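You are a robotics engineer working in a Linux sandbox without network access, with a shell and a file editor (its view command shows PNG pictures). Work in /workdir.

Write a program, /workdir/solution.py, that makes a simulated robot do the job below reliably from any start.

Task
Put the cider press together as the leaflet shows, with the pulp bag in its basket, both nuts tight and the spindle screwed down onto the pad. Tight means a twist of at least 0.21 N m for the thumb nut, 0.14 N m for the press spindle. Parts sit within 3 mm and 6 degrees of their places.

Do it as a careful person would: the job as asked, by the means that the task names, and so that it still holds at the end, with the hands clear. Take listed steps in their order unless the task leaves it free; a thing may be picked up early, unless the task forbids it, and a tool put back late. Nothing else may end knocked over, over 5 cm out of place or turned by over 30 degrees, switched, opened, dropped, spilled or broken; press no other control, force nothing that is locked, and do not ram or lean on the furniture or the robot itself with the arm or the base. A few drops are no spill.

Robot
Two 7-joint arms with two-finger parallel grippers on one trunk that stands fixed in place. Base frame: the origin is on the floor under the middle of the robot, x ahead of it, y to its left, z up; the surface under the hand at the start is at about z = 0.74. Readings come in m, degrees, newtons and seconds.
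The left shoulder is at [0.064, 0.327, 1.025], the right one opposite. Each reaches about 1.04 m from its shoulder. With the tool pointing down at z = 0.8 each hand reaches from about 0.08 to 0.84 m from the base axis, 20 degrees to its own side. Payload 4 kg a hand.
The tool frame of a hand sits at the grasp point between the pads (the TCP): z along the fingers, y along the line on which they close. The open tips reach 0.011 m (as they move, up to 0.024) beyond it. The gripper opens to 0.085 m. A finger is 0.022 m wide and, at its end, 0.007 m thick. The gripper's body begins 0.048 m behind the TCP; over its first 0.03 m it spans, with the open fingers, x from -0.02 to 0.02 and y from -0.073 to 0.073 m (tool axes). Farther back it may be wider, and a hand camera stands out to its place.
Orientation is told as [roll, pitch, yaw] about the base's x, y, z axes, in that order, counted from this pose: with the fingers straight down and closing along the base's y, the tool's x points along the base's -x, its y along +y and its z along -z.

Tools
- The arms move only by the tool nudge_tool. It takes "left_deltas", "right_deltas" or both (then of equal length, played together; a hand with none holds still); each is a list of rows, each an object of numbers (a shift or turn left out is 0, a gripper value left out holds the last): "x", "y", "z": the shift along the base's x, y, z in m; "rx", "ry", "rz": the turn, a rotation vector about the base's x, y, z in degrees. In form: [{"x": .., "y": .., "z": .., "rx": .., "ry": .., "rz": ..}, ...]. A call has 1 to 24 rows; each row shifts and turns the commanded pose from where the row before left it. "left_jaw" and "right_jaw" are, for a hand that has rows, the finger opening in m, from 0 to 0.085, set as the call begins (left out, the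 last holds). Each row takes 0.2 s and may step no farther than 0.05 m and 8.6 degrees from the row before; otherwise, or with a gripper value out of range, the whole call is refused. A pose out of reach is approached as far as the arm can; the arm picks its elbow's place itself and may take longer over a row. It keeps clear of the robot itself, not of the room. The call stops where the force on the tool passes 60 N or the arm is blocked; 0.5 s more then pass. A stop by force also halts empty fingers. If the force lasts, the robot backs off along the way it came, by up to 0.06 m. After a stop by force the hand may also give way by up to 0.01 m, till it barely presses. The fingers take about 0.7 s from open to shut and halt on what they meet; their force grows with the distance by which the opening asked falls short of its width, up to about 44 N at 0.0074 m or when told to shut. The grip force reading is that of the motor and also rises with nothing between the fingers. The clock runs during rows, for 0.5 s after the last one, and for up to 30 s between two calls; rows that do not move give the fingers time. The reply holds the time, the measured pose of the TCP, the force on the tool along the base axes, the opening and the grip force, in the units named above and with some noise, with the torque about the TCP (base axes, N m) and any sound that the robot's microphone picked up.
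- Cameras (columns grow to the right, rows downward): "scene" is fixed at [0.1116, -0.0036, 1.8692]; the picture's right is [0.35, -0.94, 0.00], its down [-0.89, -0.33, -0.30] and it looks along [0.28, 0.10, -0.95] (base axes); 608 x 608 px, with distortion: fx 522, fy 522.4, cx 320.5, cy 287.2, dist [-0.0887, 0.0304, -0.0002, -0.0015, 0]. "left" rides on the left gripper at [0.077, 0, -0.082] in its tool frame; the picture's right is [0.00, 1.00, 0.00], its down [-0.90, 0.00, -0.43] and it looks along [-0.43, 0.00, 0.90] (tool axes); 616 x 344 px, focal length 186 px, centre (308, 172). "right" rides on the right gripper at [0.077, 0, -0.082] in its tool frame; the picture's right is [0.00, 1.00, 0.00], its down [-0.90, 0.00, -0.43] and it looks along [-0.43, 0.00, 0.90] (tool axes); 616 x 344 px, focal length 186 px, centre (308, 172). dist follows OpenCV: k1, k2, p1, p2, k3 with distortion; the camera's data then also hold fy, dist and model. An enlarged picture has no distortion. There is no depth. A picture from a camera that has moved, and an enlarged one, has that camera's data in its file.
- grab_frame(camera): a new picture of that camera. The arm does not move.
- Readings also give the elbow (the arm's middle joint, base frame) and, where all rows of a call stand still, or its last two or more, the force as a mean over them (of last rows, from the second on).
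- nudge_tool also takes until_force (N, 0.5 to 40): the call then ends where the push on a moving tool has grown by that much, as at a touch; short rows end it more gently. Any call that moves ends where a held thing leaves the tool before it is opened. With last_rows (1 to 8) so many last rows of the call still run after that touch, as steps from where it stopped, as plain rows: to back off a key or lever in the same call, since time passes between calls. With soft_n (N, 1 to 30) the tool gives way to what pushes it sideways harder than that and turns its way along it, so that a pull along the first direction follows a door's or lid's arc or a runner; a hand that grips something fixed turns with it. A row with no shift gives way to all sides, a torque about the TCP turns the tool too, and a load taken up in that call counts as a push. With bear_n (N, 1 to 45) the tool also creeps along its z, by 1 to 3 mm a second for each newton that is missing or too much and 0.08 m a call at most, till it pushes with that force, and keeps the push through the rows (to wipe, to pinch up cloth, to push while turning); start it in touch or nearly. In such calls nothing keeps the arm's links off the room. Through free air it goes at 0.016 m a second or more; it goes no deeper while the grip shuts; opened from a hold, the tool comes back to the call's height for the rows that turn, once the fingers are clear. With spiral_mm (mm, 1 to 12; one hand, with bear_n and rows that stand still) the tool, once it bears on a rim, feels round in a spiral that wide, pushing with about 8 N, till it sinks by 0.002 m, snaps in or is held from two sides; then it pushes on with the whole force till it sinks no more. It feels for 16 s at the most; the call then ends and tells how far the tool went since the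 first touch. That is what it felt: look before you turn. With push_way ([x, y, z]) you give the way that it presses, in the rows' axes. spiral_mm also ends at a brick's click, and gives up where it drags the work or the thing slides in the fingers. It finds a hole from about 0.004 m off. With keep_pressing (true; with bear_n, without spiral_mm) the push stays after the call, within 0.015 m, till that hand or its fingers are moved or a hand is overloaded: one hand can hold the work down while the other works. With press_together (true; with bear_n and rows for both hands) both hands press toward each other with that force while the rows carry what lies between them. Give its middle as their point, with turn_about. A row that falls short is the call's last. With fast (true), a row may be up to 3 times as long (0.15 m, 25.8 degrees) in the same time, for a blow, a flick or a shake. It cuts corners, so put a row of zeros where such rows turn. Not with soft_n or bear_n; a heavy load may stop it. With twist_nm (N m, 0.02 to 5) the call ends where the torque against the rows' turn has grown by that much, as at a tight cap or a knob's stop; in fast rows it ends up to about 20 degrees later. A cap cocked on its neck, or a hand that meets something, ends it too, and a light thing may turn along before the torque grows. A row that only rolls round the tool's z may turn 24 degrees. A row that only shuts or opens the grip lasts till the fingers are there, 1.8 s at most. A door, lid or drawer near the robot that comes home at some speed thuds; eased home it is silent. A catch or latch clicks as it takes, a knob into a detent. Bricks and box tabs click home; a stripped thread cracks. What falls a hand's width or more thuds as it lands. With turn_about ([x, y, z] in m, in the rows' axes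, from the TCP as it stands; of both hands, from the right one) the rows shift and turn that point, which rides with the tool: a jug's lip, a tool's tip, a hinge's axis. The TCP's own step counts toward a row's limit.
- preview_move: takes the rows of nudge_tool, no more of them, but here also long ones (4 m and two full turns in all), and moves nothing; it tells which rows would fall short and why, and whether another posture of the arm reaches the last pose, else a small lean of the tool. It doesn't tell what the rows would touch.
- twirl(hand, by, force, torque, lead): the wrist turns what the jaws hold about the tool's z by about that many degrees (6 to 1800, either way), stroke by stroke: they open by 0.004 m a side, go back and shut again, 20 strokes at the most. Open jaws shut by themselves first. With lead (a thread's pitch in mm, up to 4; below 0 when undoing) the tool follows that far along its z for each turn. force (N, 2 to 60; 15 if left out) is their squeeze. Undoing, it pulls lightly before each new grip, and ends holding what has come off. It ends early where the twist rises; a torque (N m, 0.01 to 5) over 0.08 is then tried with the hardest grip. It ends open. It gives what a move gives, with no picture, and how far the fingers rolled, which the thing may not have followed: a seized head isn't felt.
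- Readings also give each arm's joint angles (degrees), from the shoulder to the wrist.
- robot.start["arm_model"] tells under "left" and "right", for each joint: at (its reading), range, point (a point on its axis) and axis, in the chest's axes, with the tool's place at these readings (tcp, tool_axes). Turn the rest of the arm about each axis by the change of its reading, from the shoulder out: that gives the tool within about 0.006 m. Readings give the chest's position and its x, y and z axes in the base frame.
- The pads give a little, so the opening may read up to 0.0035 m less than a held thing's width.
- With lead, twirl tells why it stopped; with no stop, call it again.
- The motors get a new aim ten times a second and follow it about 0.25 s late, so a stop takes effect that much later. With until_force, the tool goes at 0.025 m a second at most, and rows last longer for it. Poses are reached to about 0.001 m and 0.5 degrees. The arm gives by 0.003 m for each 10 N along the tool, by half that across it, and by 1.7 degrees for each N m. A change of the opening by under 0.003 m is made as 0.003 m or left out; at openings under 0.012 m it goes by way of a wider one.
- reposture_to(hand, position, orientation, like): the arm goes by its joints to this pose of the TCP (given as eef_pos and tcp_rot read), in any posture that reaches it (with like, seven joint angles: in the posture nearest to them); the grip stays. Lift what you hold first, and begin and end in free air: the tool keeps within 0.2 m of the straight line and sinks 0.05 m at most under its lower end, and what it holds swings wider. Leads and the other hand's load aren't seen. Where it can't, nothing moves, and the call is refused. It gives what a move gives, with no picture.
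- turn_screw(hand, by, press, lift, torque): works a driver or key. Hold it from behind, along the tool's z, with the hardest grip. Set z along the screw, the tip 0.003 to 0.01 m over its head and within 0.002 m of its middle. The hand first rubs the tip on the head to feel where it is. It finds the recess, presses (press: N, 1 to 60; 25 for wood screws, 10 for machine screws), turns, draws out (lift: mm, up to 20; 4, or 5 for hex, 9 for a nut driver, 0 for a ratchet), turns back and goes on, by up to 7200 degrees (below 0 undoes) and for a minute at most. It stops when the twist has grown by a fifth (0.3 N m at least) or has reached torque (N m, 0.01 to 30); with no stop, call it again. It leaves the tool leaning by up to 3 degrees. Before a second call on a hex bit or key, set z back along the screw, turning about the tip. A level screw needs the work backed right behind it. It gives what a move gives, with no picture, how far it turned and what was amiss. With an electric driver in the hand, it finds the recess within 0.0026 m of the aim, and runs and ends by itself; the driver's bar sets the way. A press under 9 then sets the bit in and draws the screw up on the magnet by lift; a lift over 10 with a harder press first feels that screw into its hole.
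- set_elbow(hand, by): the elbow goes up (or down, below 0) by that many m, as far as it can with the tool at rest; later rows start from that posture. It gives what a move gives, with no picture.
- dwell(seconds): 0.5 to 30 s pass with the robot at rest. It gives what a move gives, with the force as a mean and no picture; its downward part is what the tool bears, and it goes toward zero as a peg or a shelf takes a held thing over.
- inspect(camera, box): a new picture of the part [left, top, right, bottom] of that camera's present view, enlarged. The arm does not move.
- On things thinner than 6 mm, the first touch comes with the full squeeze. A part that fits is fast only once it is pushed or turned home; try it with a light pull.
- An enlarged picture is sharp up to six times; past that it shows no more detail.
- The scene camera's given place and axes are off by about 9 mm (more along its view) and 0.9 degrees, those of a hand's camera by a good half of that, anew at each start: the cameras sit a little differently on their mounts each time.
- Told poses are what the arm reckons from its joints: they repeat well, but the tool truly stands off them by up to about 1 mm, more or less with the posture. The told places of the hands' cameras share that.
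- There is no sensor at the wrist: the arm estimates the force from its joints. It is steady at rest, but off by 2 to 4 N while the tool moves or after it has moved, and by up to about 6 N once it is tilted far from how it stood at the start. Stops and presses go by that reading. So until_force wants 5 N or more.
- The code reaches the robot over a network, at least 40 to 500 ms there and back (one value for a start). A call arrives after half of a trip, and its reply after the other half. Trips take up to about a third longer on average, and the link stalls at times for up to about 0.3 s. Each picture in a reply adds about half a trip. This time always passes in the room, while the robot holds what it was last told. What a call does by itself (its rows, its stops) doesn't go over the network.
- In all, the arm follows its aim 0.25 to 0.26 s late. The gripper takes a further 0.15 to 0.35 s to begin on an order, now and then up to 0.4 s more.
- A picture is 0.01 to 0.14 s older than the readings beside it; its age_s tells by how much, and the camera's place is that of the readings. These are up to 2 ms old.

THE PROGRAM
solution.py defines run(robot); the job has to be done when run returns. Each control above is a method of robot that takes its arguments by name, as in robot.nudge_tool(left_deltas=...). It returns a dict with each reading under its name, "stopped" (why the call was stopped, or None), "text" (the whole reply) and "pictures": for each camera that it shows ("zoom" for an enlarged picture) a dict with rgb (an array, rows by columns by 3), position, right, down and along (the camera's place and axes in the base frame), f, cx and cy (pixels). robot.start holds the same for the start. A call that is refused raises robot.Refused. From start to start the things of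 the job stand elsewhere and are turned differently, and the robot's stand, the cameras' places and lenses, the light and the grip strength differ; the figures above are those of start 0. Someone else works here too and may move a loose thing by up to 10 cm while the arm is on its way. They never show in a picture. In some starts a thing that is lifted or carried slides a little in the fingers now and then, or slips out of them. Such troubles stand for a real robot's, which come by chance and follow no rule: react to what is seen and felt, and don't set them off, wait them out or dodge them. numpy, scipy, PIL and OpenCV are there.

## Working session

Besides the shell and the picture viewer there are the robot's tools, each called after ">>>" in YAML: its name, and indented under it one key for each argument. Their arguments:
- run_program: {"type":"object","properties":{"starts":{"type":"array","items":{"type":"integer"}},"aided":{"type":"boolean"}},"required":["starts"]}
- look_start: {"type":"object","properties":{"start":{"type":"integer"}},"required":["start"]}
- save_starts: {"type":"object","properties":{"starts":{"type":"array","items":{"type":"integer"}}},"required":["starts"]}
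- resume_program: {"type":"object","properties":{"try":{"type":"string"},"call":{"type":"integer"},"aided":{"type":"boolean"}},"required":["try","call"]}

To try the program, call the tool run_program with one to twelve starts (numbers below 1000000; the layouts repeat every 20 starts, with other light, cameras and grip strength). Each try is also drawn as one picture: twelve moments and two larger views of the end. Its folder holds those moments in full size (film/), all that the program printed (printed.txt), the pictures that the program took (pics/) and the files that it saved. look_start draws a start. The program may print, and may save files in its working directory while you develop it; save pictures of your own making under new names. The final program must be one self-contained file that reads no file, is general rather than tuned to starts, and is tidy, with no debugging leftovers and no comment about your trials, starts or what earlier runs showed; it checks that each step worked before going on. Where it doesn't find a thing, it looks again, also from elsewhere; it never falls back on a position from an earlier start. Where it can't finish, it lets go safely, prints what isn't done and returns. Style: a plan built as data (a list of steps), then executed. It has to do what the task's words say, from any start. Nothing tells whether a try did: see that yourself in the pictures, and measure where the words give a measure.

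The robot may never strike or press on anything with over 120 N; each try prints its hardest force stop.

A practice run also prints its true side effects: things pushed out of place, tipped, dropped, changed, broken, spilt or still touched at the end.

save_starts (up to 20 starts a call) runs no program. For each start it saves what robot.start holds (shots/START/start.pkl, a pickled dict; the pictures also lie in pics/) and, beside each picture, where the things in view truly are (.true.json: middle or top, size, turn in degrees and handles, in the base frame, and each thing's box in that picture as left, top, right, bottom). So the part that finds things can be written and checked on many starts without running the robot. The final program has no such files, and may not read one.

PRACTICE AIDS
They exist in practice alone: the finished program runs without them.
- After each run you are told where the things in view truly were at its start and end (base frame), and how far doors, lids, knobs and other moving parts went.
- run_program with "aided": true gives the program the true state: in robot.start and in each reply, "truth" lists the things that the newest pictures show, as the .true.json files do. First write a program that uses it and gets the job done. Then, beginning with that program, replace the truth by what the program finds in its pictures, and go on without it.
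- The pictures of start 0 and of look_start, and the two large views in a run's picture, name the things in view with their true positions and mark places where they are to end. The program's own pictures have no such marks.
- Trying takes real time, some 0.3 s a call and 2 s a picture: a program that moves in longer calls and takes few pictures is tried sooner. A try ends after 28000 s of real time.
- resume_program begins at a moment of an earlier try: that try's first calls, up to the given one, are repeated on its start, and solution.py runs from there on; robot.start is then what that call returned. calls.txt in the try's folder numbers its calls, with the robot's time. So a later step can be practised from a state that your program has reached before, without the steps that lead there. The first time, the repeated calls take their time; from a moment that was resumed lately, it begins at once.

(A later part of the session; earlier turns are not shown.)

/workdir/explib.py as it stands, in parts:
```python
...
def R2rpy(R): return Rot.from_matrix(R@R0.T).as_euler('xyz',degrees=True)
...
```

>>> run_program:
  starts: [0]

```text
start 0: the program ran to its end; ended at 103 s after 103 calls; force stops 0; side effects: none; picture: runs/004_start0/film.png
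truly, at the start (base frame, m): press base middle [0.413, 0.1, 0.831], turned -90.0 degrees; pocket ring middle [0.286, 0.373, 0.752], turned -76.0 degrees; stave middle [0.481, 0.507, 0.792], turned -104.0 degrees; stave middle [0.465, 0.444, 0.792], turned -104.0 degrees; stave middle [0.449, 0.38, 0.792], turned -104.0 degrees; stave middle [0.432, 0.316, 0.792], turned -104.0 degrees; stave middle [0.525, 0.496, 0.792], turned -104.0 degrees; stave middle [0.509, 0.432, 0.792], turned -104.0 degrees; stave middle [0.492, 0.368, 0.792], turned -104.0 degrees; stave middle [0.476, 0.305, 0.792], turned -104.0 degrees; top hoop middle [0.364, -0.138, 0.75], turned -96.0 degrees; pulp bag middle [0.273, 0.518, 0.784], turned 0.0 degrees; pressing plate middle [0.43, -0.383, 0.755], turned 52.0 degrees; pressure pad middle [0.256, 0.187, 0.748], turned -144.0 degrees; cross beam middle [0.571, -0.203, 0.748], turned -84.0 degrees; thumb nut middle [0.297, -0.275, 0.747], turned -77.0 degrees
truly, at the end (base frame, m): press base middle [0.413, 0.1, 0.831], turned -90.0 degrees; pocket ring middle [0.286, 0.373, 0.752], turned -76.0 degrees; stave middle [0.481, 0.507, 0.792], turned -104.0 degrees; stave middle [0.465, 0.444, 0.792], turned -104.0 degrees; stave middle [0.449, 0.38, 0.792], turned -104.0 degrees; stave middle [0.432, 0.316, 0.792], turned -104.0 degrees; stave middle [0.525, 0.496, 0.792], turned -104.0 degrees; stave middle [0.509, 0.432, 0.792], turned -104.0 degrees; stave middle [0.492, 0.368, 0.792], turned -104.0 degrees; stave middle [0.476, 0.305, 0.792], turned -104.0 degrees; top hoop middle [0.364, -0.138, 0.75], turned -96.0 degrees; pulp bag middle [0.273, 0.518, 0.784], turned 0.0 degrees; pressing plate middle [0.43, -0.383, 0.755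], turned 52.0 degrees; pressure pad middle [0.256, 0.187, 0.748], turned -144.0 degrees; cross beam middle [0.571, -0.203, 0.748], turned -84.0 degrees; thumb nut middle [0.297, -0.275, 0.747], turned -77.0 degrees
1, 69.3, -55.7]
left [0.413 0.177 1.1  ] 90 err 0.0006 [0.2, 0.1, 90.5] [146.7, -35.6, 83.0, 87.1, 35.4, 96.5, 28.8]
left [0.363 0.373 0.97 ] 0 err 0.0012 [-0.4, 0.0, -0.1] [118.2, -64.6, 59.8, 117.8, 52.7, 101.2, 113.2]
left [0.363 0.373 0.87 ] 0 err 0.001 [0.3, -0.1, -0.1] [120.4, -73.3, 70.4, 128.5, 65.0, 94.3, 107.4]
left [0.263 0.373 0.87 ] 0 err 0.0014 [-0.2, -0.1, -0.1] [113.0, -69.0, 61.4, 143.6, 55.2, 88.5, 98.6]
left [0.286 0.37  0.87 ] 90 err 0.0008 [0.3, -0.1, 90.1] [106.6, -49.1, 79.2, 140.2, 54.4, 65.9, 27.1]
left [0.35  0.518 0.88 ] 0 err 0.0006 [-0.2, 0.2, -0.1] [97.8, -75.4, 70.4, 120.6, 67.0, 98.7, 137.4]
left [0.273 0.395 0.88 ] 90 err 0.0005 [0.2, -0.1, 90.0] [97.2, -46.9, 76.8, 140.2, 51.3, 65.5, 36.2]
left [0.557 0.41  0.9  ] 0 err 0.0008 [-0.3, 0.2, 0.2] [130.9, -70.8, 84.0, 88.8, 70.5, 96.1, 138.0]
left [0.407 0.41  0.88 ] 0 err 0.0009 [0.0, -0.1, -0.3] [116.0, -69.0, 77.2, 118.9, 65.6, 90.4, 123.0]
right [0.49 0.1  0.97] 0 err 0.0008 [0.0, 0.0, 0.0] [34.6, 47.4, -26.1, 52.2, 19.0, 83.8, 125.0]
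right [0.39 0.1  0.97] 0 err 0.001 [0.0, 0.0, 0.0] [37.6, 38.1, -28.1, 70.9, 17.5, 75.1, 115.0]
right [0.412 0.097 0.97 ] 60 err 0.0003 [-0.2, 0.1, 59.9] [30.2, 42.9, -42.3, 67.7, 28.0, 79.3, 170.3]
right [0.414 0.097 0.97 ] 120 err 0.0025 [0.2, 0.0, 90.6] [23.9, 76.3, -114.1, 67.2, 85.6, 117.2, 175.5]
right [0.436 0.1   0.97 ] 180 err 0.0252 [-0.3, -0.1, 91.1] [23.7, 76.3, -114.1, 68.1, 85.7, 117.0, 175.4]
right [0.413 0.177 1.1  ] 90 err 0.1445 [-0.3, -0.1, 90.6] [24.6, 75.4, -113.8, 66.6, 85.4, 117.2, 175.3]
right [ 0.437 -0.2    0.97 ] 0 err 0.0005 [0.1, -0.4, 0.2] [-28.1, 57.1, -100.2, 100.2, 56.2, 92.7, 104.3]
right [ 0.441 -0.138  0.83 ] 0 err 0.0008 [-0.1, 0.0, 0.2] [-16.2, 68.2, -85.8, 106.1, 70.0, 80.4, 92.7]
right [ 0.321 -0.138  0.83 ] 0 err 0.0012 [-0.1, 0.0, -0.3] [-12.7, 62.9, -88.3, 124.9, 68.0, 73.7, 71.1]
right [ 0.507 -0.383  0.83 ] 0 err 0.0009 [0.0, 0.1, -0.2] [-47.9, 72.9, -89.6, 101.6, 73.2, 86.2, 126.8]
right [ 0.387 -0.383  0.83 ] 0 err 0.0005 [0.1, 0.1, 0.2] [-57.6, 70.3, -94.5, 123.6, 71.0, 82.8, 114.6]
right [ 0.374 -0.275  0.83 ] 0 err 0.0013 [0.1, 0.1, 0.2] [-39.7, 66.7, -92.2, 125.9, 69.5, 78.1, 95.7]
right [ 0.254 -0.275  0.83 ] 0 err 0.002 [0.0, 0.0, -0.2] [-40.0, 45.7, -86.6, 145.1, 62.9, 53.3, 85.2]
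right [ 0.648 -0.203  0.83 ] 0 err 0.0014 [-0.1, 0.0, -0.1] [-14.0, 69.4, -70.9, 66.9, 63.4, 81.8, 132.5]
right [ 0.528 -0.203  0.83 ] 0 err 0.0013 [-0.1, 0.0, -0.1] [-21.6, 62.5, -73.4, 94.3, 62.6, 73.4, 115.4]
```

```bash
cd /workdir; d=$(ls -d runs/*|tail -1); cat $d/printed.txt; ls $d
```

```text
left [0.49 0.1  0.97] 0 err 0.0014 [0.0, 0.0, 0.1] [166.4, -50.7, 98.5, 85.7, 50.1, 86.2, 112.2]
left [0.39 0.1  0.97] 0 err 0.0016 [0.0, -0.2, -0.3] [162.7, -43.8, 92.7, 102.3, 44.9, 79.4, 100.9]
left [0.412 0.097 0.97 ] 60 err 0.0012 [-0.1, 0.0, 60.1] [166.1, -34.6, 109.3, 99.1, 34.4, 71.6, 54.7]
left [0.414 0.097 0.97 ] 120 err 0.0006 [0.1, 0.0, 120.0] [170.1, -30.1, 119.1, 98.2, 27.9, 68.7, 1.7]
left [0.436 0.1   0.97 ] 180 err 0.0009 [0.0, 0.1, 179.9] [171.1, -31.2, 121.9, 95.4, 28.1, 69.3, -55.7]
left [0.413 0.177 1.1  ] 90 err 0.0006 [0.2, 0.1, 90.5] [146.7, -35.6, 83.0, 87.1, 35.4, 96.5, 28.8]
left [0.363 0.373 0.97 ] 0 err 0.0012 [-0.4, 0.0, -0.1] [118.2, -64.6, 59.8, 117.8, 52.7, 101.2, 113.2]
left [0.363 0.373 0.87 ] 0 err 0.001 [0.3, -0.1, -0.1] [120.4, -73.3, 70.4, 128.5, 65.0, 94.3, 107.4]
left [0.263 0.373 0.87 ] 0 err 0.0014 [-0.2, -0.1, -0.1] [113.0, -69.0, 61.4, 143.6, 55.2, 88.5, 98.6]
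left [0.286 0.37  0.87 ] 90 err 0.0008 [0.3, -0.1, 90.1] [106.6, -49.1, 79.2, 140.2, 54.4, 65.9, 27.1]
left [0.35  0.518 0.88 ] 0 err 0.0006 [-0.2, 0.2, -0.1] [97.8, -75.4, 70.4, 120.6, 67.0, 98.7, 137.4]
left [0.273 0.395 0.88 ] 90 err 0.0005 [0.2, -0.1, 90.0] [97.2, -46.9, 76.8, 140.2, 51.3, 65.5, 36.2]
left [0.557 0.41  0.9  ] 0 err 0.0008 [-0.3, 0.2, 0.2] [130.9, -70.8, 84.0, 88.8, 70.5, 96.1, 138.0]
left [0.407 0.41  0.88 ] 0 err 0.0009 [0.0, -0.1, -0.3] [116.0, -69.0, 77.2, 118.9, 65.6, 90.4, 123.0]
right [0.49 0.1  0.97] 0 err 0.0008 [0.0, 0.0, 0.0] [34.6, 47.4, -26.1, 52.2, 19.0, 83.8, 125.0]
right [0.39 0.1  0.97] 0 err 0.001 [0.0, 0.0, 0.0] [37.6, 38.1, -28.1, 70.9, 17.5, 75.1, 115.0]
right [0.412 0.097 0.97 ] 60 err 0.0003 [-0.2, 0.1, 59.9] [30.2, 42.9, -42.3, 67.7, 28.0, 79.3, 170.3]
right [0.414 0.097 0.97 ] 120 err 0.0025 [0.2, 0.0, 90.6] [23.9, 76.3, -114.1, 67.2, 85.6, 117.2, 175.5]
right [0.436 0.1   0.97 ] 180 err 0.0252 [-0.3, -0.1, 91.1] [23.7, 76.3, -114.1, 68.1, 85.7, 117.0, 175.4]
right [0.413 0.177 1.1  ] 90 err 0.1445 [-0.3, -0.1, 90.6] [24.6, 75.4, -113.8, 66.6, 85.4, 117.2, 175.3]
right [ 0.437 -0.2    0.97 ] 0 err 0.0005 [0.1, -0.4, 0.2] [-28.1, 57.1, -100.2, 100.2, 56.2, 92.7, 104.3]
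right [ 0.441 -0.138  0.83 ] 0 err 0.0008 [-0.1, 0.0, 0.2] [-16.2, 68.2, -85.8, 106.1, 70.0, 80.4, 92.7]
right [ 0.321 -0.138  0.83 ] 0 err 0.0012 [-0.1, 0.0, -0.3] [-12.7, 62.9, -88.3, 124.9, 68.0, 73.7, 71.1]
right [ 0.507 -0.383  0.83 ] 0 err 0.0009 [0.0, 0.1, -0.2] [-47.9, 72.9, -89.6, 101.6, 73.2, 86.2, 126.8]
right [ 0.387 -0.383  0.83 ] 0 err 0.0005 [0.1, 0.1, 0.2] [-57.6, 70.3, -94.5, 123.6, 71.0, 82.8, 114.6]
right [ 0.374 -0.275  0.83 ] 0 err 0.0013 [0.1, 0.1, 0.2] [-39.7, 66.7, -92.2, 125.9, 69.5, 78.1, 95.7]
right [ 0.254 -0.275  0.83 ] 0 err 0.002 [0.0, 0.0, -0.2] [-40.0, 45.7, -86.6, 145.1, 62.9, 53.3, 85.2]
right [ 0.648 -0.203  0.83 ] 0 err 0.0014 [-0.1, 0.0, -0.1] [-14.0, 69.4, -70.9, 66.9, 63.4, 81.8, 132.5]
right [ 0.528 -0.203  0.83 ] 0 err 0.0013 [-0.1, 0.0, -0.1] [-21.6, 62.5, -73.4, 94.3, 62.6, 73.4, 115.4]
calls.txt
film
film.png
log.pkl
pics
printed.txt
solution.py
```

```bash
cd /workdir; cat > show.py <<'E'
import pickle,sys,numpy as np
from PIL import Image
def tile(ims,out,cols=2,scale=1.0,gamma=0.8):
    o=[]
    for a in ims:
        a=np.asarray(a).astype(float); a=255*np.clip(a/np.percentile(a,99.7),0,1)**gamma
        i=Image.fromarray(a.astype(np.uint8))
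        if scale!=1: i=i.resize((int(i.width*scale),int(i.height*scale)),Image.LANCZOS)
        o.append(i)
    w=max(i.width for i in o);h=max(i.height for i in o)
    M=Image.new('RGB',(w*cols,h*((len(o)+cols-1)//cols)))
    for k,i in enumerate(o): M.paste(i,((k%cols)*w,(k//cols)*h))
    M.save(out)
E
python3 - <<'E'
from show import *
L=pickle.load(open('runs/004_start0/log.pkl','rb'))
print([(i,l['tag']) for i,l in enumerate(L)])
tile([l['pic']['rgb'] for l in L if l['hand']=='left' and l['tag']!='wide'],'tmp/a.png',3)
tile([l['pic']['rgb'] for l in L if l['hand']=='right' and l['tag'] not in('wide','base')],'tmp/b.png',2)
E
```

```text
[(0, 'base'), (1, 'wide'), (2, 'base'), (3, 'wide'), (4, 'base'), (5, 'wide'), (6, 'base'), (7, 'wide'), (8, 'base'), (9, 'wide'), (10, 'base'), (11, 'wide'), (12, 'ring'), (13, 'ring'), (14, 'ring'), (15, 'bag'), (16, 'bag'), (17, 'rack'), (18, 'stave'), (19, 'rack'), (20, 'stave'), (21, 'base'), (22, 'wide'), (23, 'base'), (24, 'wide'), (25, 'base'), (26, 'wide'), (27, 'base'), (28, 'wide'), (29, 'base'), (30, 'wide'), (31, 'base'), (32, 'wide'), (33, 'hoop'), (34, 'hoop'), (35, 'plate'), (36, 'plate'), (37, 'nut'), (38, 'nut'), (39, 'beam'), (40, 'beam')]
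```

View /workdir/tmp/a.png

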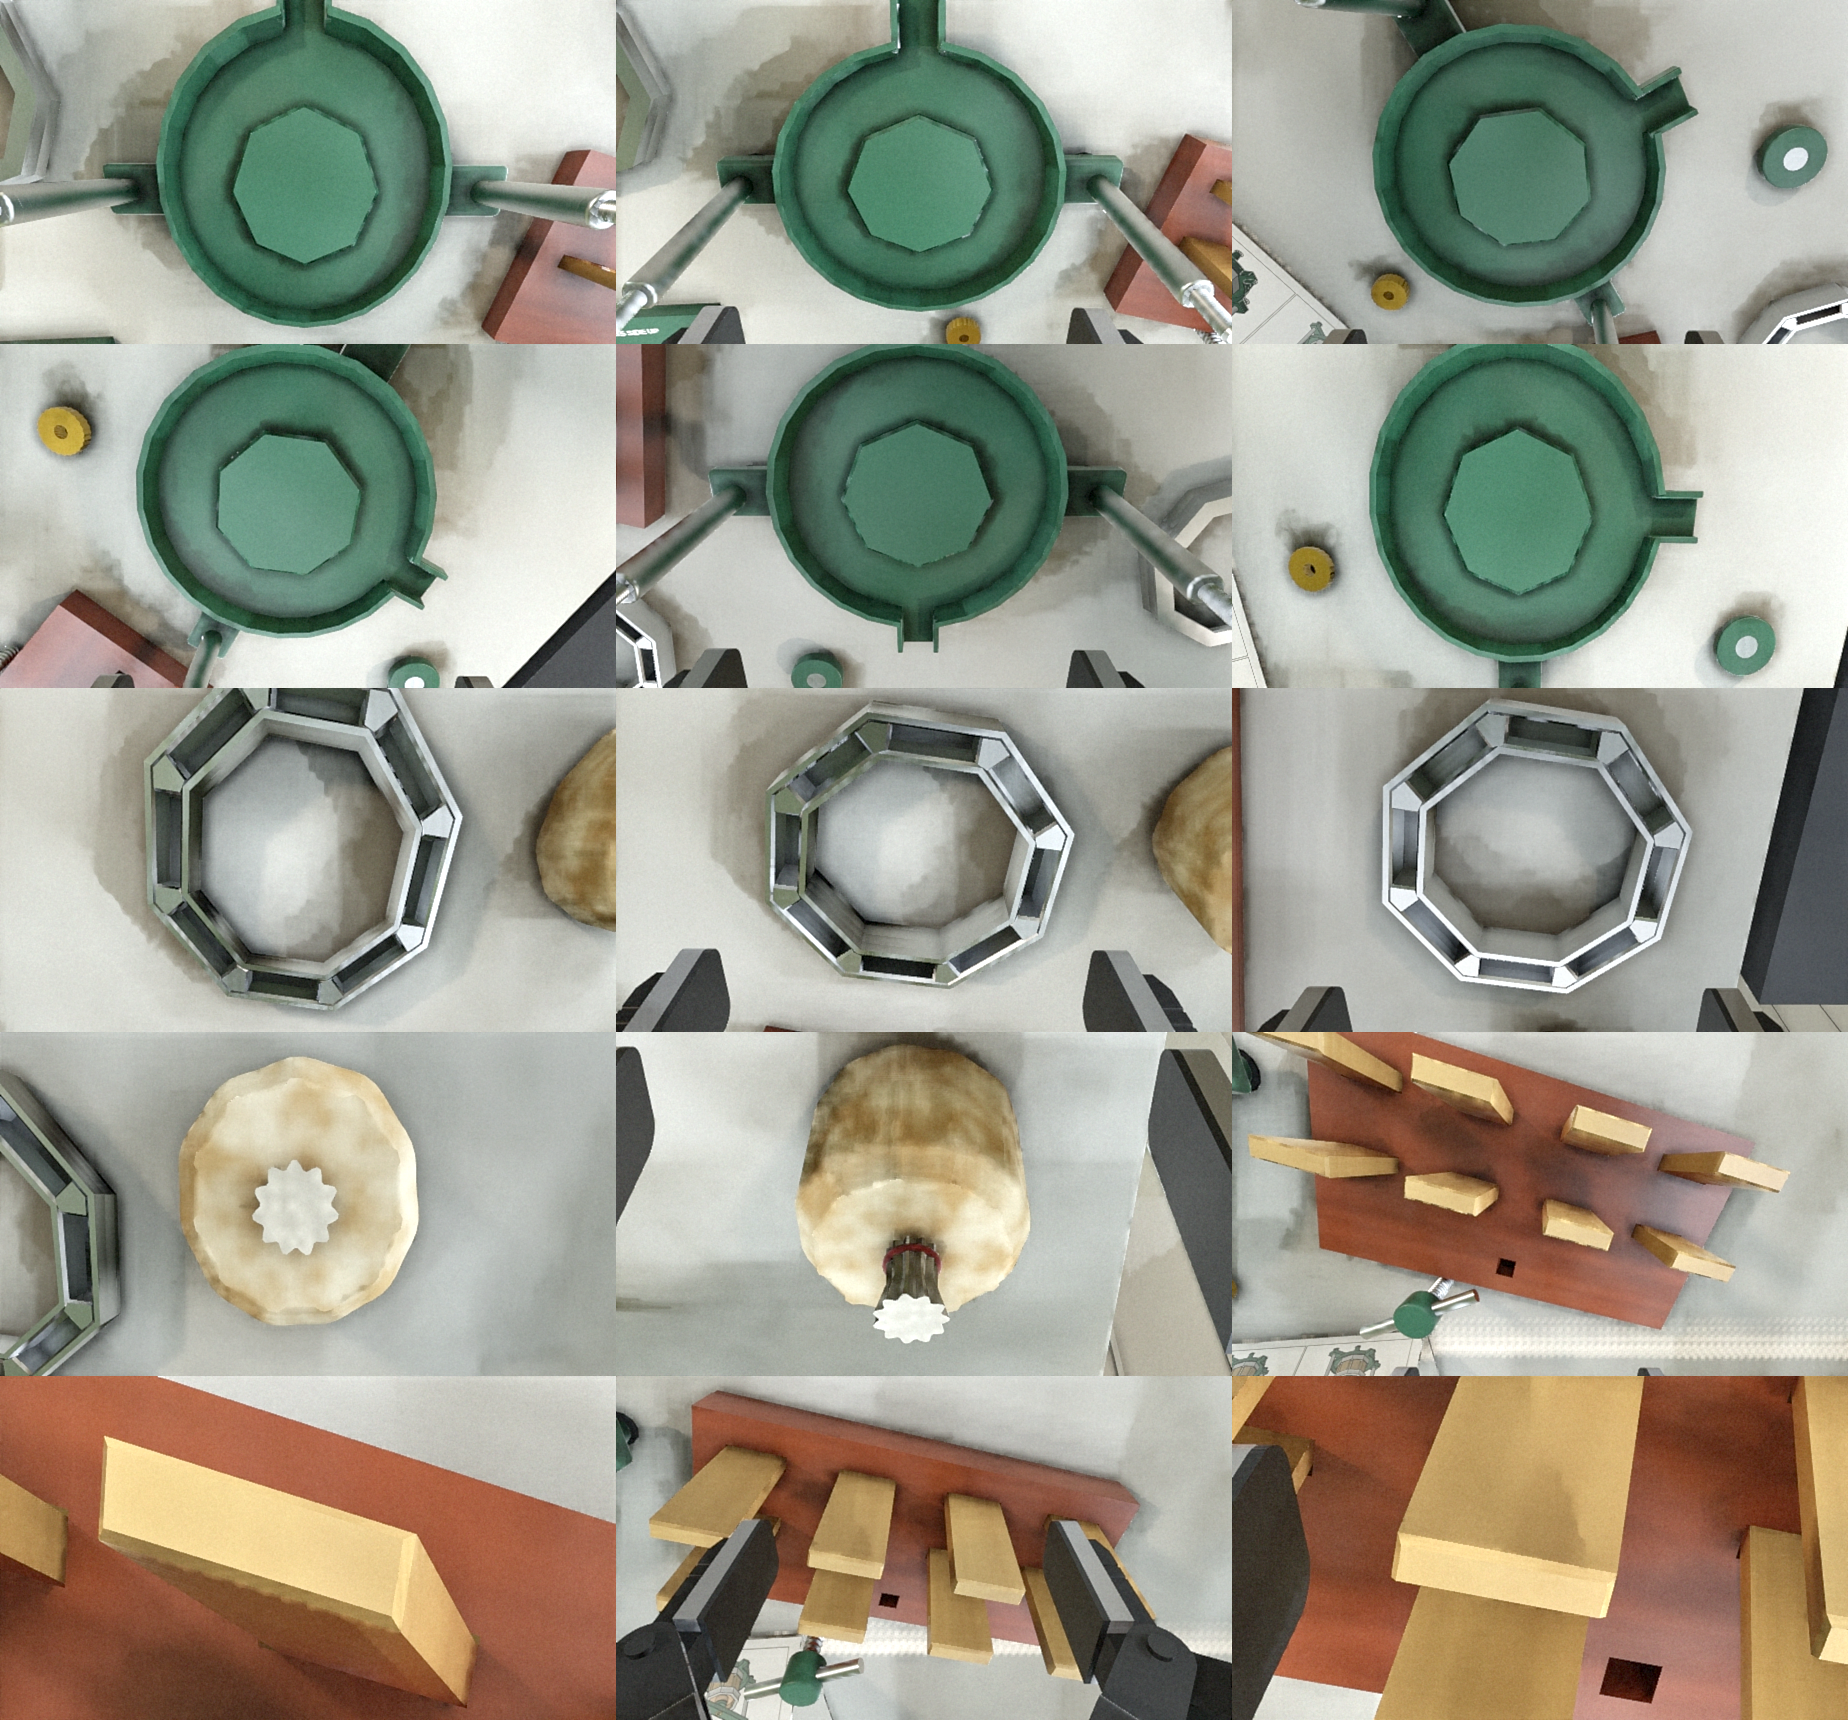

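View /workdir/tmp/b.png

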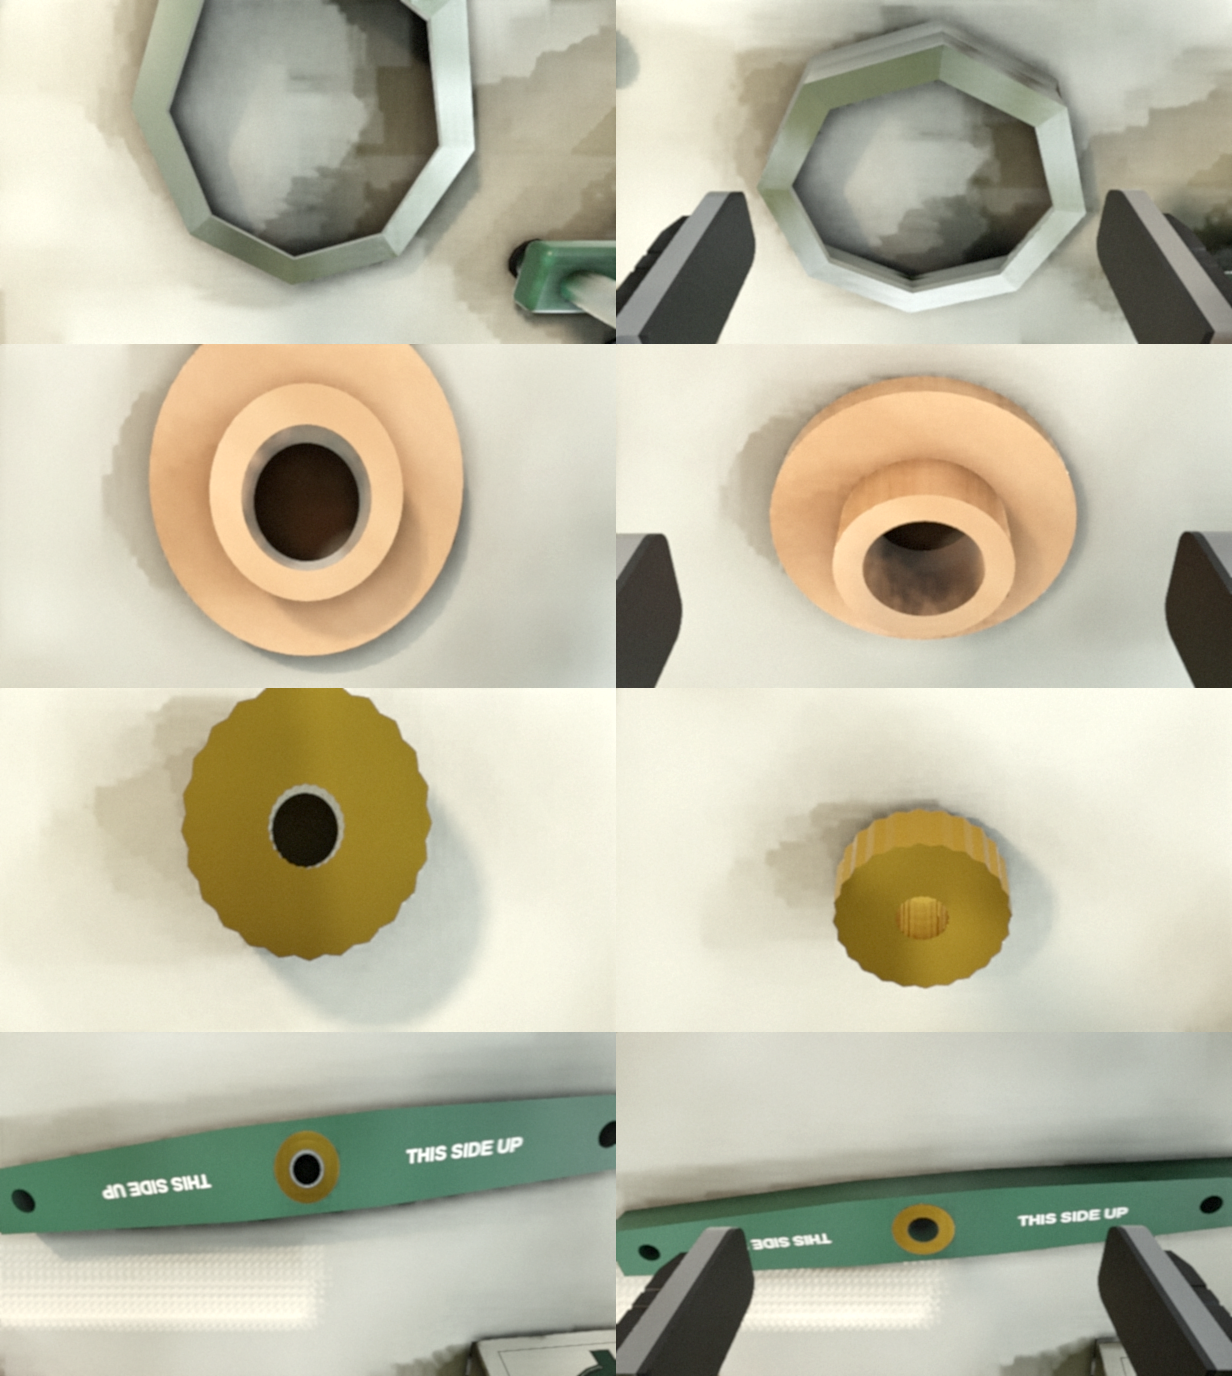

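```bash
cd /workdir; cat > calib_sift.py <<'E'
import pickle,cv2,numpy as np,sys
from scipy.spatial.transform import Rotation as Rot
from scipy.optimize import least_squares
def axes(p): return np.array([p['right'],p['down'],p['along']]).T
def calib(pics,verbose=True):
    sift=cv2.SIFT_create(contrastThreshold=0.015)
    F=[]
    for p in pics:
        g=cv2.cvtColor(p['rgb'],cv2.COLOR_RGB2GRAY); g=cv2.normalize(g,None,0,255,cv2.NORM_MINMAX)
        k,d=sift.detectAndCompute(g,None)
        uv=np.array([x.pt for x in k])+0.25
        F.append((np.c_[(uv[:,0]-p['cx'])/p['f'],(uv[:,1]-p['cy'])/p['f']],d))
    M=[]
    bf=cv2.BFMatcher()
    for i in range(len(pics)):
        for j in range(i):
            if np.linalg.norm(pics[i]['position']-pics[j]['position'])<0.03: continue
            m=[(a.queryIdx,a.trainIdx) for a,b in bf.knnMatch(F[i][1],F[j][1],k=2) if a.distance<0.7*b.distance]
            for a,b in m:
                if np.linalg.norm(F[i][0][a]-F[j][0][b])>0.03: M.append((i,j,*F[i][0][a],*F[j][0][b]))
    M=np.array(M); I=M[:,0].astype(int);J=M[:,1].astype(int)
    C=np.array([p['position'] for p in pics]);A=np.array([axes(p) for p in pics]);f=np.array([p['f'] for p in pics])
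    def res(x,sel):
        A2=A@Rot.from_rotvec(x[3:6]).as_matrix(); C2=C+A@x[:3]; s=1+x[6]
        a=np.einsum('nij,nj->ni',A2[I[sel]],np.c_[M[sel,2:4]/s,np.ones(sel.sum())]);b=np.einsum('nij,nj->ni',A2[J[sel]],np.c_[M[sel,4:6]/s,np.ones(sel.sum())])
        t=C2[I[sel]]-C2[J[sel]]
        ea=np.einsum('nji,nj->ni',A2[I[sel]],np.cross(t,b));eb=np.einsum('nji,nj->ni',A2[J[sel]],np.cross(t,a))
        return np.einsum('ni,ni->n',np.cross(a,b),t)/np.sqrt((ea[:,:2]**2).sum(1)/f[I[sel]]**2+(eb[:,:2]**2).sum(1)/f[J[sel]]**2)
    x=np.zeros(7); al=np.ones(len(M),bool)
    for th in (15,4,1.5,1):
        sel=abs(res(x,al))<th
        r=least_squares(lambda x:np.r_[res(x,sel),x[:3]/0.02,x[6]/1e-5],x,loss='soft_l1',f_scale=th/4,x_scale=0.001); x=r.x
    cov=np.linalg.inv(r.jac.T@r.jac)*0.2
    if verbose: print(len(M),sel.sum(),'t mm',(x[:3]*1e3).round(2),'r deg',np.degrees(x[3:6]).round(3),x[6],'rms',res(x,sel).std().round(2),'sd',(np.sqrt(np.diag(cov))*1e3).round(2))
    return x
if __name__=='__main__':
    L=pickle.load(open(sys.argv[1],'rb'))
    out={h:calib([l['pic'] for l in L if l['hand']==h]) for h in('left','right')}
    pickle.dump(out,open('tmp/cal0.pkl','wb'))
E
python3 calib_sift.py runs/004_start0/log.pkl
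python3 - <<'E'
import pickle,numpy as np
from calib_sift import axes
L=pickle.load(open('runs/004_start0/log.pkl','rb'))
for h in('left','right'):
    t=np.array([l['R'].T@(l['pic']['position']-l['p']) for l in L if l['hand']==h]); A=np.array([l['R'].T@axes(l['pic']) for l in L if l['hand']==h])
    print(t.mean(0),t.std(0)); print(A.mean(0).round(4))
E
```

```text
3573 537 t mm [ 2.29 -1.6  -0.47] r deg [-0.485  0.225 -0.044] -4.5909047337250366e-08 rms 0.42 sd [0.09 3.47 7.27 0.31 0.3  0.62 0.  ]
2431 1009 t mm [ -1.17  14.63 -20.64] r deg [0.249 0.398 0.204] 2.0918111081459375e-08 rms 0.37 sd [ 0.19  5.49 11.58  0.68  0.55  0.6   0.  ]
[ 0.07668421  0.00044621 -0.08090096] [0.00047538 0.00066619 0.00017964]
[[ 1.700e-03 -9.028e-01 -4.302e-01]
 [ 1.000e+00  1.600e-03  6.000e-04]
 [ 1.000e-04 -4.302e-01  9.027e-01]]
[ 0.07740742 -0.0003304  -0.08111343] [0.00030332 0.00049428 0.00017543]
[[ 2.000e-03 -9.027e-01 -4.303e-01]
 [ 1.000e+00  1.900e-03  6.000e-04]
 [ 2.000e-04 -4.303e-01  9.027e-01]]
```

```bash
cd /workdir; python3 - <<'E'
import pickle,numpy as np
from calib_sift import axes
from explib import *
L=pickle.load(open('runs/004_start0/log.pkl','rb'))
np.set_printoptions(precision=2,suppress=True,linewidth=150)
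for l in L[0:12:2]+L[12:18]+L[21:33:2]+L[33:]:
    A=axes(l['pic']); Rc=A@CAMR.T
    print(l['hand'],R2rpy(l['R']),R2rpy(Rc),1e3*l['R'].T@(l['pic']['position']-l['p']),1e3*Rc.T@(l['pic']['position']-l['p']))
E
```

```text
left [0.  0.  0.1] [-0.04  0.04  0.24] [ 77.     1.03 -81.  ] [ 77.06   1.17 -80.94]
left [-0.  -0.2 -0.3] [ 0.02 -0.17 -0.23] [ 76.92   1.   -80.77] [ 76.97   1.12 -80.72]
left [-0.1  0.  60.1] [-0.08  0.06 60.16] [ 76.01   0.45 -81.2 ] [ 76.09   0.56 -81.12]
left [  0.1   0.  120. ] [  0.16   0.03 120.07] [ 76.11  -0.49 -80.7 ] [ 76.15  -0.3  -80.67]
left [  0.    0.1 179.9] [   0.06    0.17 -179.95] [ 76.94  -0.93 -81.07] [ 77.03  -0.66 -80.97]
left [ 0.2  0.1 90.5] [ 0.16  0.14 90.56] [ 76.24   0.35 -80.77] [ 76.3    0.36 -80.72]
left [ 0.3 -0.1 -0.1] [ 0.23 -0.13  0.01] [ 77.16   1.19 -80.53] [ 77.12   1.25 -80.57]
left [-0.2 -0.1 -0.1] [-0.25 -0.1   0.01] [ 77.06   0.88 -81.04] [ 77.06   0.97 -81.03]
left [ 0.3 -0.1 90.1] [ 0.28 -0.04 90.25] [ 76.16   0.26 -80.63] [ 76.24   0.41 -80.56]
left [-0.2  0.2 -0.1] [-0.25  0.17  0.03] [ 77.19   0.88 -80.93] [ 77.14   0.98 -80.98]
left [ 0.2 -0.1 90. ] [ 0.24 -0.04 90.12] [ 75.86  -0.32 -80.83] [ 75.94  -0.09 -80.76]
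left [-0.3  0.2  0.2] [-0.28  0.22  0.3 ] [ 77.08   0.94 -80.94] [ 77.1    1.1  -80.92]
right [0. 0. 0.] [-0.03 -0.02  0.12] [ 77.1  -0.7 -80.9] [ 77.08  -0.57 -80.93]
right [0. 0. 0.] [-0.01  0.    0.14] [ 77.1  -0.7 -81.3] [ 77.1   -0.52 -81.3 ]
right [-0.2  0.1 59.9] [-0.21  0.15 59.97] [ 78.09   0.19 -81.26] [ 78.16   0.27 -81.19]
right [ 0.2  0.  90.6] [ 0.18  0.1  90.77] [ 77.5   0.6 -81.2] [ 77.64   0.78 -81.07]
right [-0.3 -0.1 91.1] [-0.29 -0.06 91.25] [ 77.56   0.27 -80.74] [ 77.62   0.49 -80.69]
right [-0.3 -0.1 90.6] [-0.3  -0.05 90.74] [ 77.46  -0.11 -81.14] [ 77.53   0.07 -81.08]
right [-0.1  0.   0.2] [-0.08  0.02  0.26] [ 77.3   -0.77 -81.2 ] [ 77.33  -0.67 -81.17]
right [-0.1  0.  -0.3] [-0.11  0.04 -0.24] [ 77.3   -0.75 -81.  ] [ 77.34  -0.68 -80.95]
right [ 0.   0.1 -0.2] [ 0.01  0.08 -0.1 ] [ 77.44  -0.57 -80.86] [ 77.41  -0.42 -80.9 ]
right [0.1 0.1 0.2] [0.03 0.15 0.35] [ 77.55  -0.69 -81.27] [ 77.62  -0.58 -81.2 ]
right [0.1 0.1 0.2] [0.04 0.13 0.34] [ 76.95  -0.79 -81.27] [ 76.98  -0.68 -81.23]
right [ 0.   0.  -0.2] [ 0.02  0.05 -0.12] [ 77.    -0.87 -81.2 ] [ 77.07  -0.74 -81.13]
right [-0.1  0.  -0.1] [-0.12 -0.03 -0.05] [ 77.4   -0.48 -81.2 ] [ 77.35  -0.44 -81.23]
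right [-0.1  0.  -0.1] [-0.12 -0.03 -0.05] [ 77.6   -0.78 -81.1 ] [ 77.56  -0.74 -81.13]
```

```bash
mkdir -p /workdir/src; cd /workdir; cat > src/a_geom.py <<'E'
import math

import cv2
import numpy as np
from scipy.spatial.transform import Rotation

# ---------------------------------------------------------------- geometry

TABLE = 0.74
UP = np.array([0.0, 0.0, 1.0])
TOOL_DOWN = np.diag([-1.0, 1.0, -1.0])


def turn(vector):
    """Rotation matrix of a rotation vector in degrees."""
    return Rotation.from_rotvec(np.asarray(vector, float), degrees=True).as_matrix()


def rotvec(matrix):
    return Rotation.from_matrix(matrix).as_rotvec(degrees=True)


def wrap(angle, period=360.0):
    return (angle + period / 2) % period - period / 2


def unit(vector):
    return vector / np.linalg.norm(vector, axis=-1, keepdims=True).clip(1e-12)


def frame(position=(0, 0, 0), rotation=None, yaw=0.0):
    """A pose as a 4 x 4 matrix."""
    pose = np.eye(4)
    pose[:3, :3] = turn([0, 0, yaw]) @ (np.eye(3) if rotation is None else rotation)
    pose[:3, 3] = position
    return pose


def inverse(pose):
    return frame(-pose[:3, :3].T @ pose[:3, 3], pose[:3, :3].T)


def apply(pose, points):
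    return np.asarray(points, float) @ pose[:3, :3].T + pose[:3, 3]


def shifted(pose, shift):
    return frame(pose[:3, 3] + shift, pose[:3, :3])


def raised(pose, height):
    return shifted(pose, UP * height)


def at_height(pose, z):
    return raised(pose, z - pose[2, 3])


def yaw_of(pose):
    """Heading of the pose's y axis, counted from the base's y."""
    return math.degrees(math.atan2(-pose[0, 1], pose[1, 1]))


def lean_of(pose):
    """Angle between the pose's z axis and the vertical line."""
    return math.degrees(math.acos(min(1.0, abs(pose[2, 2]))))


def apart(a, b):
    """Level distance between two poses."""
    return float(np.linalg.norm(a[:2, 3] - b[:2, 3]))


def lathe(profile, sides=32, at=(0, 0), flats=False):
    """Faces of a turned shape; the profile (radius, z in mm) runs anticlockwise."""
    angles = np.arange(sides + 1) * 2 * math.pi / sides
    grow = 1 / math.cos(math.pi / sides) if flats else 1.0
    rings = [np.c_[at[0] + grow * r * np.cos(angles), at[1] + grow * r * np.sin(angles),
                   np.full(sides + 1, z)] / 1000 for r, z in profile]
    return [np.array([a[k], a[k + 1], b[k + 1], b[k]])
            for a, b in zip(rings, rings[1:]) for k in range(sides)]


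def rod(radius, low, high, sides=20, at=(0, 0)):
    return lathe([(0, low), (radius, low), (radius, high), (0, high)], sides, at)


def prism(outline, low, high):
    """Faces of an upright prism on a convex anticlockwise outline (mm)."""
    bottom, top = (np.c_[np.array(outline, float), np.full(len(outline), z)] / 1000 for z in (low, high))
    walls = [np.array([bottom[k - 1], bottom[k], top[k], top[k - 1]]) for k in range(len(outline))]
    return walls + [top, bottom[::-1]]


def box(x, y, z):
    return prism([(x[0], y[0]), (x[1], y[0]), (x[1], y[1]), (x[0], y[1])], *z)


def moved(faces, pose):
    return [apply(pose, face) for face in faces]


class Shape:
    """A mesh: its triangles hide things, its creases and outlines are matched to pictures."""

    def __init__(self, faces, blank=(), lines=()):
        edges, triangles = {}, []
        for face, traced in [(f, True) for f in faces] + [(f, False) for f in blank]:
            normal = np.cross(face - face[0], np.roll(face, -1, 0) - face[0]).sum(0)
            if np.linalg.norm(normal) < 1e-10:
                continue
            triangles += [face[[0, k, k + 1]] for k in range(1, len(face) - 1)]
            keys = [tuple(np.rint(p * 1e5).astype(int)) for p in face]
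            for a, b in zip(keys, keys[1:] + keys[:1]):
                if traced and a != b:
                    edges.setdefault((min(a, b), max(a, b)), []).append(unit(normal))
        self.triangles = np.array(triangles)
        ends = [np.array(key) / 1e5 for key in edges] + [np.array(line) for line, _ in lines]
        normals = [(n[0], n[-1]) for n in edges.values()] + [(n, n) for _, n in lines]
        self.ends = np.array(ends).reshape(-1, 2, 3)
        self.normals = np.array(normals, float).reshape(-1, 2, 3)
        self.crease = (self.normals[:, 0] * self.normals[:, 1]).sum(1) < 0.8
        self.crease[len(edges):] = True
        points = self.triangles.reshape(-1, 3)
        self.low, self.high = points.min(0), points.max(0)

    def corners(self):
        return np.array([[x, y, z] for x in (self.low[0], self.high[0])
                         for y in (self.low[1], self.high[1]) for z in (self.low[2], self.high[2])])

E
cat > src/c_view.py <<'E'
# ---------------------------------------------------------------- pictures

MOUNT = frame([0.077, 0, -0.081], unit(np.array([[0, 1, 0], [-0.9026, 0, -0.4304], [-0.4304, 0, 0.9026]])).T)


class View:
    """A picture of a hand camera; `mount` is that camera's shared correction."""

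    def __init__(self, picture, mount, opening):
        self.rgb = picture["rgb"]
        self.f, self.centre = picture["f"], np.array([picture["cx"], picture["cy"]]) - 0.5
        axes = np.array([picture["right"], picture["down"], picture["along"]]).T
        self.told = frame(picture["position"], Rotation.from_matrix(axes).as_matrix())
        self.tool = self.told @ inverse(MOUNT)
        self.mount, self.opening = mount, opening
        self.size = np.array(self.rgb.shape[1::-1])
        light = np.log(cv2.GaussianBlur(self.rgb.astype(np.float32), (0, 0), 0.9) + 14)
        grey = light.mean(2, keepdims=True)
        channels = np.concatenate([grey, 1.6 * (light - grey)], 2)
        self.slopes = [cv2.Sobel(channels, cv2.CV_32F, dx, 1 - dx, ksize=3, scale=1 / 8) for dx in (1, 0)]
        self.grain = float(np.median(np.linalg.norm(self.slopes[0][::3, ::3], axis=2)))

    @property
    def pose(self):
        return self.told @ self.mount

    def project(self, points):
        """Pixels and depths of points."""
        local = apply(inverse(self.pose), points)
        depth = local[..., 2]
        return local[..., :2] / depth.clip(1e-3)[..., None] * self.f + self.centre, depth

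    def on_level(self, pixels, z):
        """Where the rays of pixels meet a level plane."""
        pixels = np.asarray(pixels, float)
        rays = np.concatenate([(pixels - self.centre) / self.f, np.ones_like(pixels[..., :1])], -1)
        rays = rays @ self.pose[:3, :3].T
        return self.pose[:3, 3] + rays * ((z - self.pose[2, 3]) / rays[..., 2].clip(None, -1e-3))[..., None]

    def inside(self, pixels, margin=3):
        return ((pixels >= margin) & (pixels <= self.size - 1 - margin)).all(-1)

    def contrast(self, pixels, normals, steps):
        """Strength of the picture's edges across the normals, at steps (px) along them."""
        tangents = normals[:, ::-1] * [1, -1]
        total = 0
        for side in (-1.5, 0, 1.5):
            where = (pixels + side * tangents)[:, None] + normals[:, None] * steps[None, :, None]
            where = where.astype(np.float32)
            for axis in (0, 1):
                slope = cv2.remap(self.slopes[axis], where, None, cv2.INTER_LINEAR)
                total = total + slope * normals[:, None, None, axis]
        return np.linalg.norm(total, axis=2) / 3

E
cat > dev.py <<'E'
import glob,pickle,sys
for f in sorted(glob.glob('/workdir/src/[a-y]_*.py')): exec(compile(open(f).read(),f,'exec'))
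from show import tile
np.set_printoptions(precision=4,suppress=True,linewidth=160)
E
cat > tmp/h1.py <<'E'
from dev import *
L=pickle.load(open('runs/004_start0/log.pkl','rb')); cal=pickle.load(open('tmp/cal0.pkl','rb'))
zt=MOUNT[2,:3]
M={}
for h in cal:
    t=cal[h][:3]; t=t-zt*(zt@t)
    M[h]=frame(t,turn(np.degrees(cal[h][3:6])))
V=[View(l['pic'],M[l['hand']],l['w']) for l in L]
def hough(views,c,yaw,n,rs,zs,flats=True,k=6):
    a=np.radians(yaw)+np.arange(n+1)*2*np.pi/n; U=np.c_[np.cos(a),np.sin(a),0*a]/(np.cos(np.pi/n) if flats else 1)
    fr=(np.arange(k)+0.5)/k*0.7+0.15
    D=(U[:-1,None]*(1-fr)[None,:,None]+U[1:,None]*fr[None,:,None]).reshape(-1,3); T=np.repeat(unit(U[1:]-U[:-1]),k,0)
    H=np.zeros((len(zs),len(rs)))
    for v in views:
        for i,z in enumerate(zs):
            P=(np.array([c[0],c[1],z])+rs[:,None,None]*D[None]).reshape(-1,3)
            p,_=v.project(P); q,_=v.project(P+1e-4*np.tile(T,(len(rs),1))); nn=unit((q-p)[:,::-1]*[1,-1])
            g=np.concatenate([v.contrast(p[j:j+30000],nn[j:j+30000],np.zeros(1))[:,0] for j in range(0,len(p),30000)])*v.inside(p)
            H[i]+=(g/(g+0.04)).reshape(len(rs),-1).mean(1)
    return H/len(views)
def peaks(H,rs,zs,n=6):
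    from scipy.ndimage import maximum_filter
    I=np.argwhere(H==maximum_filter(H,(9,7))); I=sorted(I,key=lambda i:-H[tuple(i)])[:n]
    return [(round(rs[j]*1e3,1),round((zs[i]-TABLE)*1e3,1),round(H[i,j],3)) for i,j in I]
def center(views,c,yaw,n,r,z,flats=True,dy=1):
    from scipy.optimize import minimize
    f=lambda x:-hough(views,x[:2]/1e3,x[2],n,np.array([x[3]/1e3]),np.array([x[4]/1e3]),flats)[0,0]
    x0=np.array([c[0]*1e3,c[1]*1e3,yaw,r*1e3,z*1e3])
    o=minimize(f,x0,method='Nelder-Mead',options=dict(initial_simplex=np.vstack([x0,x0+np.eye(5)*0.6]),xatol=0.02,fatol=1e-4))
    return o.x,-o.fun
if __name__=='__main__':
    rs=np.arange(0.035,0.07,0.00025); zs=np.arange(0.733,0.775,0.0005)
    H=hough(V[12:15],(0.286,0.373),-76,8,rs,zs); print(peaks(H,rs,zs))
    rs=np.arange(0.035,0.1,0.00025); zs=np.arange(0.745,0.795,0.0005)
    H=hough(V[0:12:2],(0.4,0.1),0,8,rs,zs); print(peaks(H,rs,zs))
    for v in (V[0],V[10],V[21]):
        print(v.on_level([[305,185]],0.77))
E
PYTHONPATH=. python3 tmp/h1.py
```

```text
Traceback (most recent call last):
  File "/workdir/tmp/h1.py", line 1, in <module>
    from dev import *
  File "/workdir/dev.py", line 2, in <module>
    for f in sorted(glob.glob('/workdir/src/[a-y]_*.py')): exec(compile(open(f).read(),f,'exec'))
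                                                           ~~~~^^^^^^^^^^^^^^^^^^^^^^^^^^^^^^^^^^
  File "/workdir/src/a_geom.py", line 3, in <module>
    import cv2
ModuleNotFoundError: No module named 'cv2'
```

```bash
cd /workdir; echo $PYTHONPATH; cat > py <<'E'
#!/bin/bash
PYTHONPATH=/workdir:/workdir/tmp:$PYTHONPATH exec python3 "$@"
E
chmod +x py; ./py tmp/h1.py
```

```text
[(np.float64(47.8), np.float64(23.5), np.float64(0.842)), (np.float64(59.0), np.float64(20.5), np.float64(0.747)), (np.float64(45.5), np.float64(-1.0), np.float64(0.714)), (np.float64(44.8), np.float64(1.5), np.float64(0.706)), (np.float64(59.5), np.float64(24.0), np.float64(0.706)), (np.float64(43.5), np.float64(7.0), np.float64(0.7))]
[(np.float64(65.0), np.float64(45.5), np.float64(0.511)), (np.float64(67.8), np.float64(48.5), np.float64(0.509)), (np.float64(66.5), np.float64(39.0), np.float64(0.509)), (np.float64(71.0), np.float64(29.5), np.float64(0.468)), (np.float64(75.3), np.float64(22.0), np.float64(0.429)), (np.float64(73.5), np.float64(16.5), np.float64(0.425))]
[[0.4215 0.1012 0.77  ]]
[[0.4118 0.1091 0.77  ]]
[[0.4244 0.0979 0.77  ]]
```

```bash
cd /workdir; cat > tmp/h2.py <<'E'
from h1 import *
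def pk(H,rs,zs,n=8): return [tuple(float(x) for x in p) for p in peaks(H,rs,zs,n)]
ims=[]
def rep(name,views,c,yaw,n,rs,zs,flats=True):
    H=hough(views,c,yaw,n,rs,zs,flats); p=peaks(H,rs,zs)[0]
    x,s=center(views,c,yaw,n,p[0]/1e3,p[1]/1e3+TABLE,flats)
    H=hough(views,x[:2]/1e3,x[2],n,rs,zs,flats)
    print(name,x.round(2),pk(H,rs,zs))
    im=cv2.resize(cv2.applyColorMap((255*np.clip((H-np.median(H))/(H.max()-np.median(H)),0,1)).astype(np.uint8),cv2.COLORMAP_INFERNO)[::-1,:,::-1],None,fx=3,fy=6,interpolation=cv2.INTER_LINEAR).copy()
    for r in np.arange(np.ceil(rs[0]*200)/200,rs[-1],0.005): u=int((r-rs[0])/0.00025*3+1); cv2.line(im,(u,0),(u,8),(255,255,255)); cv2.putText(im,'%d'%round(r*1e3),(u,20),0,0.4,(255,255,255))
    for z in np.arange(np.ceil(zs[0]*200)/200,zs[-1],0.005): v=int((zs[-1]-z)/0.0005*6+3); cv2.line(im,(0,v),(8,v),(255,255,255)); cv2.putText(im,'%d'%round((z-TABLE)*1e3),(10,v),0,0.4,(255,255,255))
    ims.append(im); return x
if __name__=='__main__':
    rep('ring',V[12:15],(0.286,0.373),-76,8,np.arange(0.035,0.07,0.00025),np.arange(0.735,0.772,0.0005))
    x=rep('boss',V[0:12:2],(0.4255,0.1),0,8,np.arange(0.03,0.06,0.00025),np.arange(0.755,0.795,0.0005))
    rep('bossR',V[21:33:2],(0.4255,0.1),0,8,np.arange(0.03,0.06,0.00025),np.arange(0.755,0.795,0.0005))
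    rep('rim',V[0:12:2],x[:2]/1e3,0,24,np.arange(0.07,0.1,0.00025),np.arange(0.755,0.8,0.0005),False)
    rep('hoop',V[33:35],(0.364,-0.138),-96,8,np.arange(0.04,0.075,0.00025),np.arange(0.735,0.772,0.0005))
    rep('plate',V[35:37],(0.43,-0.383),0,32,np.arange(0.01,0.05,0.00025),np.arange(0.735,0.778,0.0005),False)
    tile(ims,'tmp/a.png',3,gamma=1)
E
./py tmp/h2.py
```

```text
ring [286.04 372.98 -75.51  47.78 763.5 ] [(47.8, 23.5, 0.843), (59.0, 20.5, 0.749), (45.5, -1.0, 0.715), (44.8, 1.5, 0.712), (59.5, 24.0, 0.708), (43.5, 7.0, 0.702), (44.5, 25.5, 0.7), (45.8, 32.0, 0.683)]
boss [424.69 101.22   0.26  42.86 781.82] [(42.8, 42.0, 0.771), (44.3, 38.0, 0.762), (47.5, 31.5, 0.657), (47.5, 41.0, 0.631), (39.3, 15.0, 0.248), (59.8, 55.0, 0.233), (59.8, 37.0, 0.179), (57.0, 38.5, 0.178)]
bossR [424.79  98.82  -0.21  44.19 791.34] [(44.3, 51.0, 0.748), (47.0, 44.5, 0.63), (47.8, 53.5, 0.591), (59.8, 55.0, 0.146), (36.0, 40.5, 0.091), (34.8, 37.0, 0.091), (30.5, 15.5, 0.091), (30.2, 45.0, 0.09)]
rim [424.51 101.18   0.33  91.75 789.02] [(91.8, 49.0, 0.75), (87.5, 49.5, 0.741), (83.0, 35.0, 0.656), (82.8, 29.0, 0.626), (80.0, 38.5, 0.625), (79.5, 60.0, 0.538), (95.3, 15.0, 0.499), (98.8, 19.0, 0.471)]
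hoop [ 363.06 -139.67  -95.85   49.76  770.41] [(49.8, 30.5, 0.7), (52.5, 22.0, 0.522), (55.8, 14.0, 0.512), (63.0, 32.0, 0.497), (47.8, 26.0, 0.49), (61.3, -2.5, 0.475), (58.5, 5.5, 0.467), (47.5, 32.0, 0.465)]
plate [ 430.12 -384.11   -0.03   14.11  777.41] [(14.0, 37.5, 0.694), (46.5, 23.5, 0.625), (16.8, 13.5, 0.618), (15.3, 26.5, 0.599), (17.3, 10.0, 0.575), (16.3, 18.5, 0.549), (19.5, 10.0, 0.429), (18.0, 30.5, 0.413)]
```

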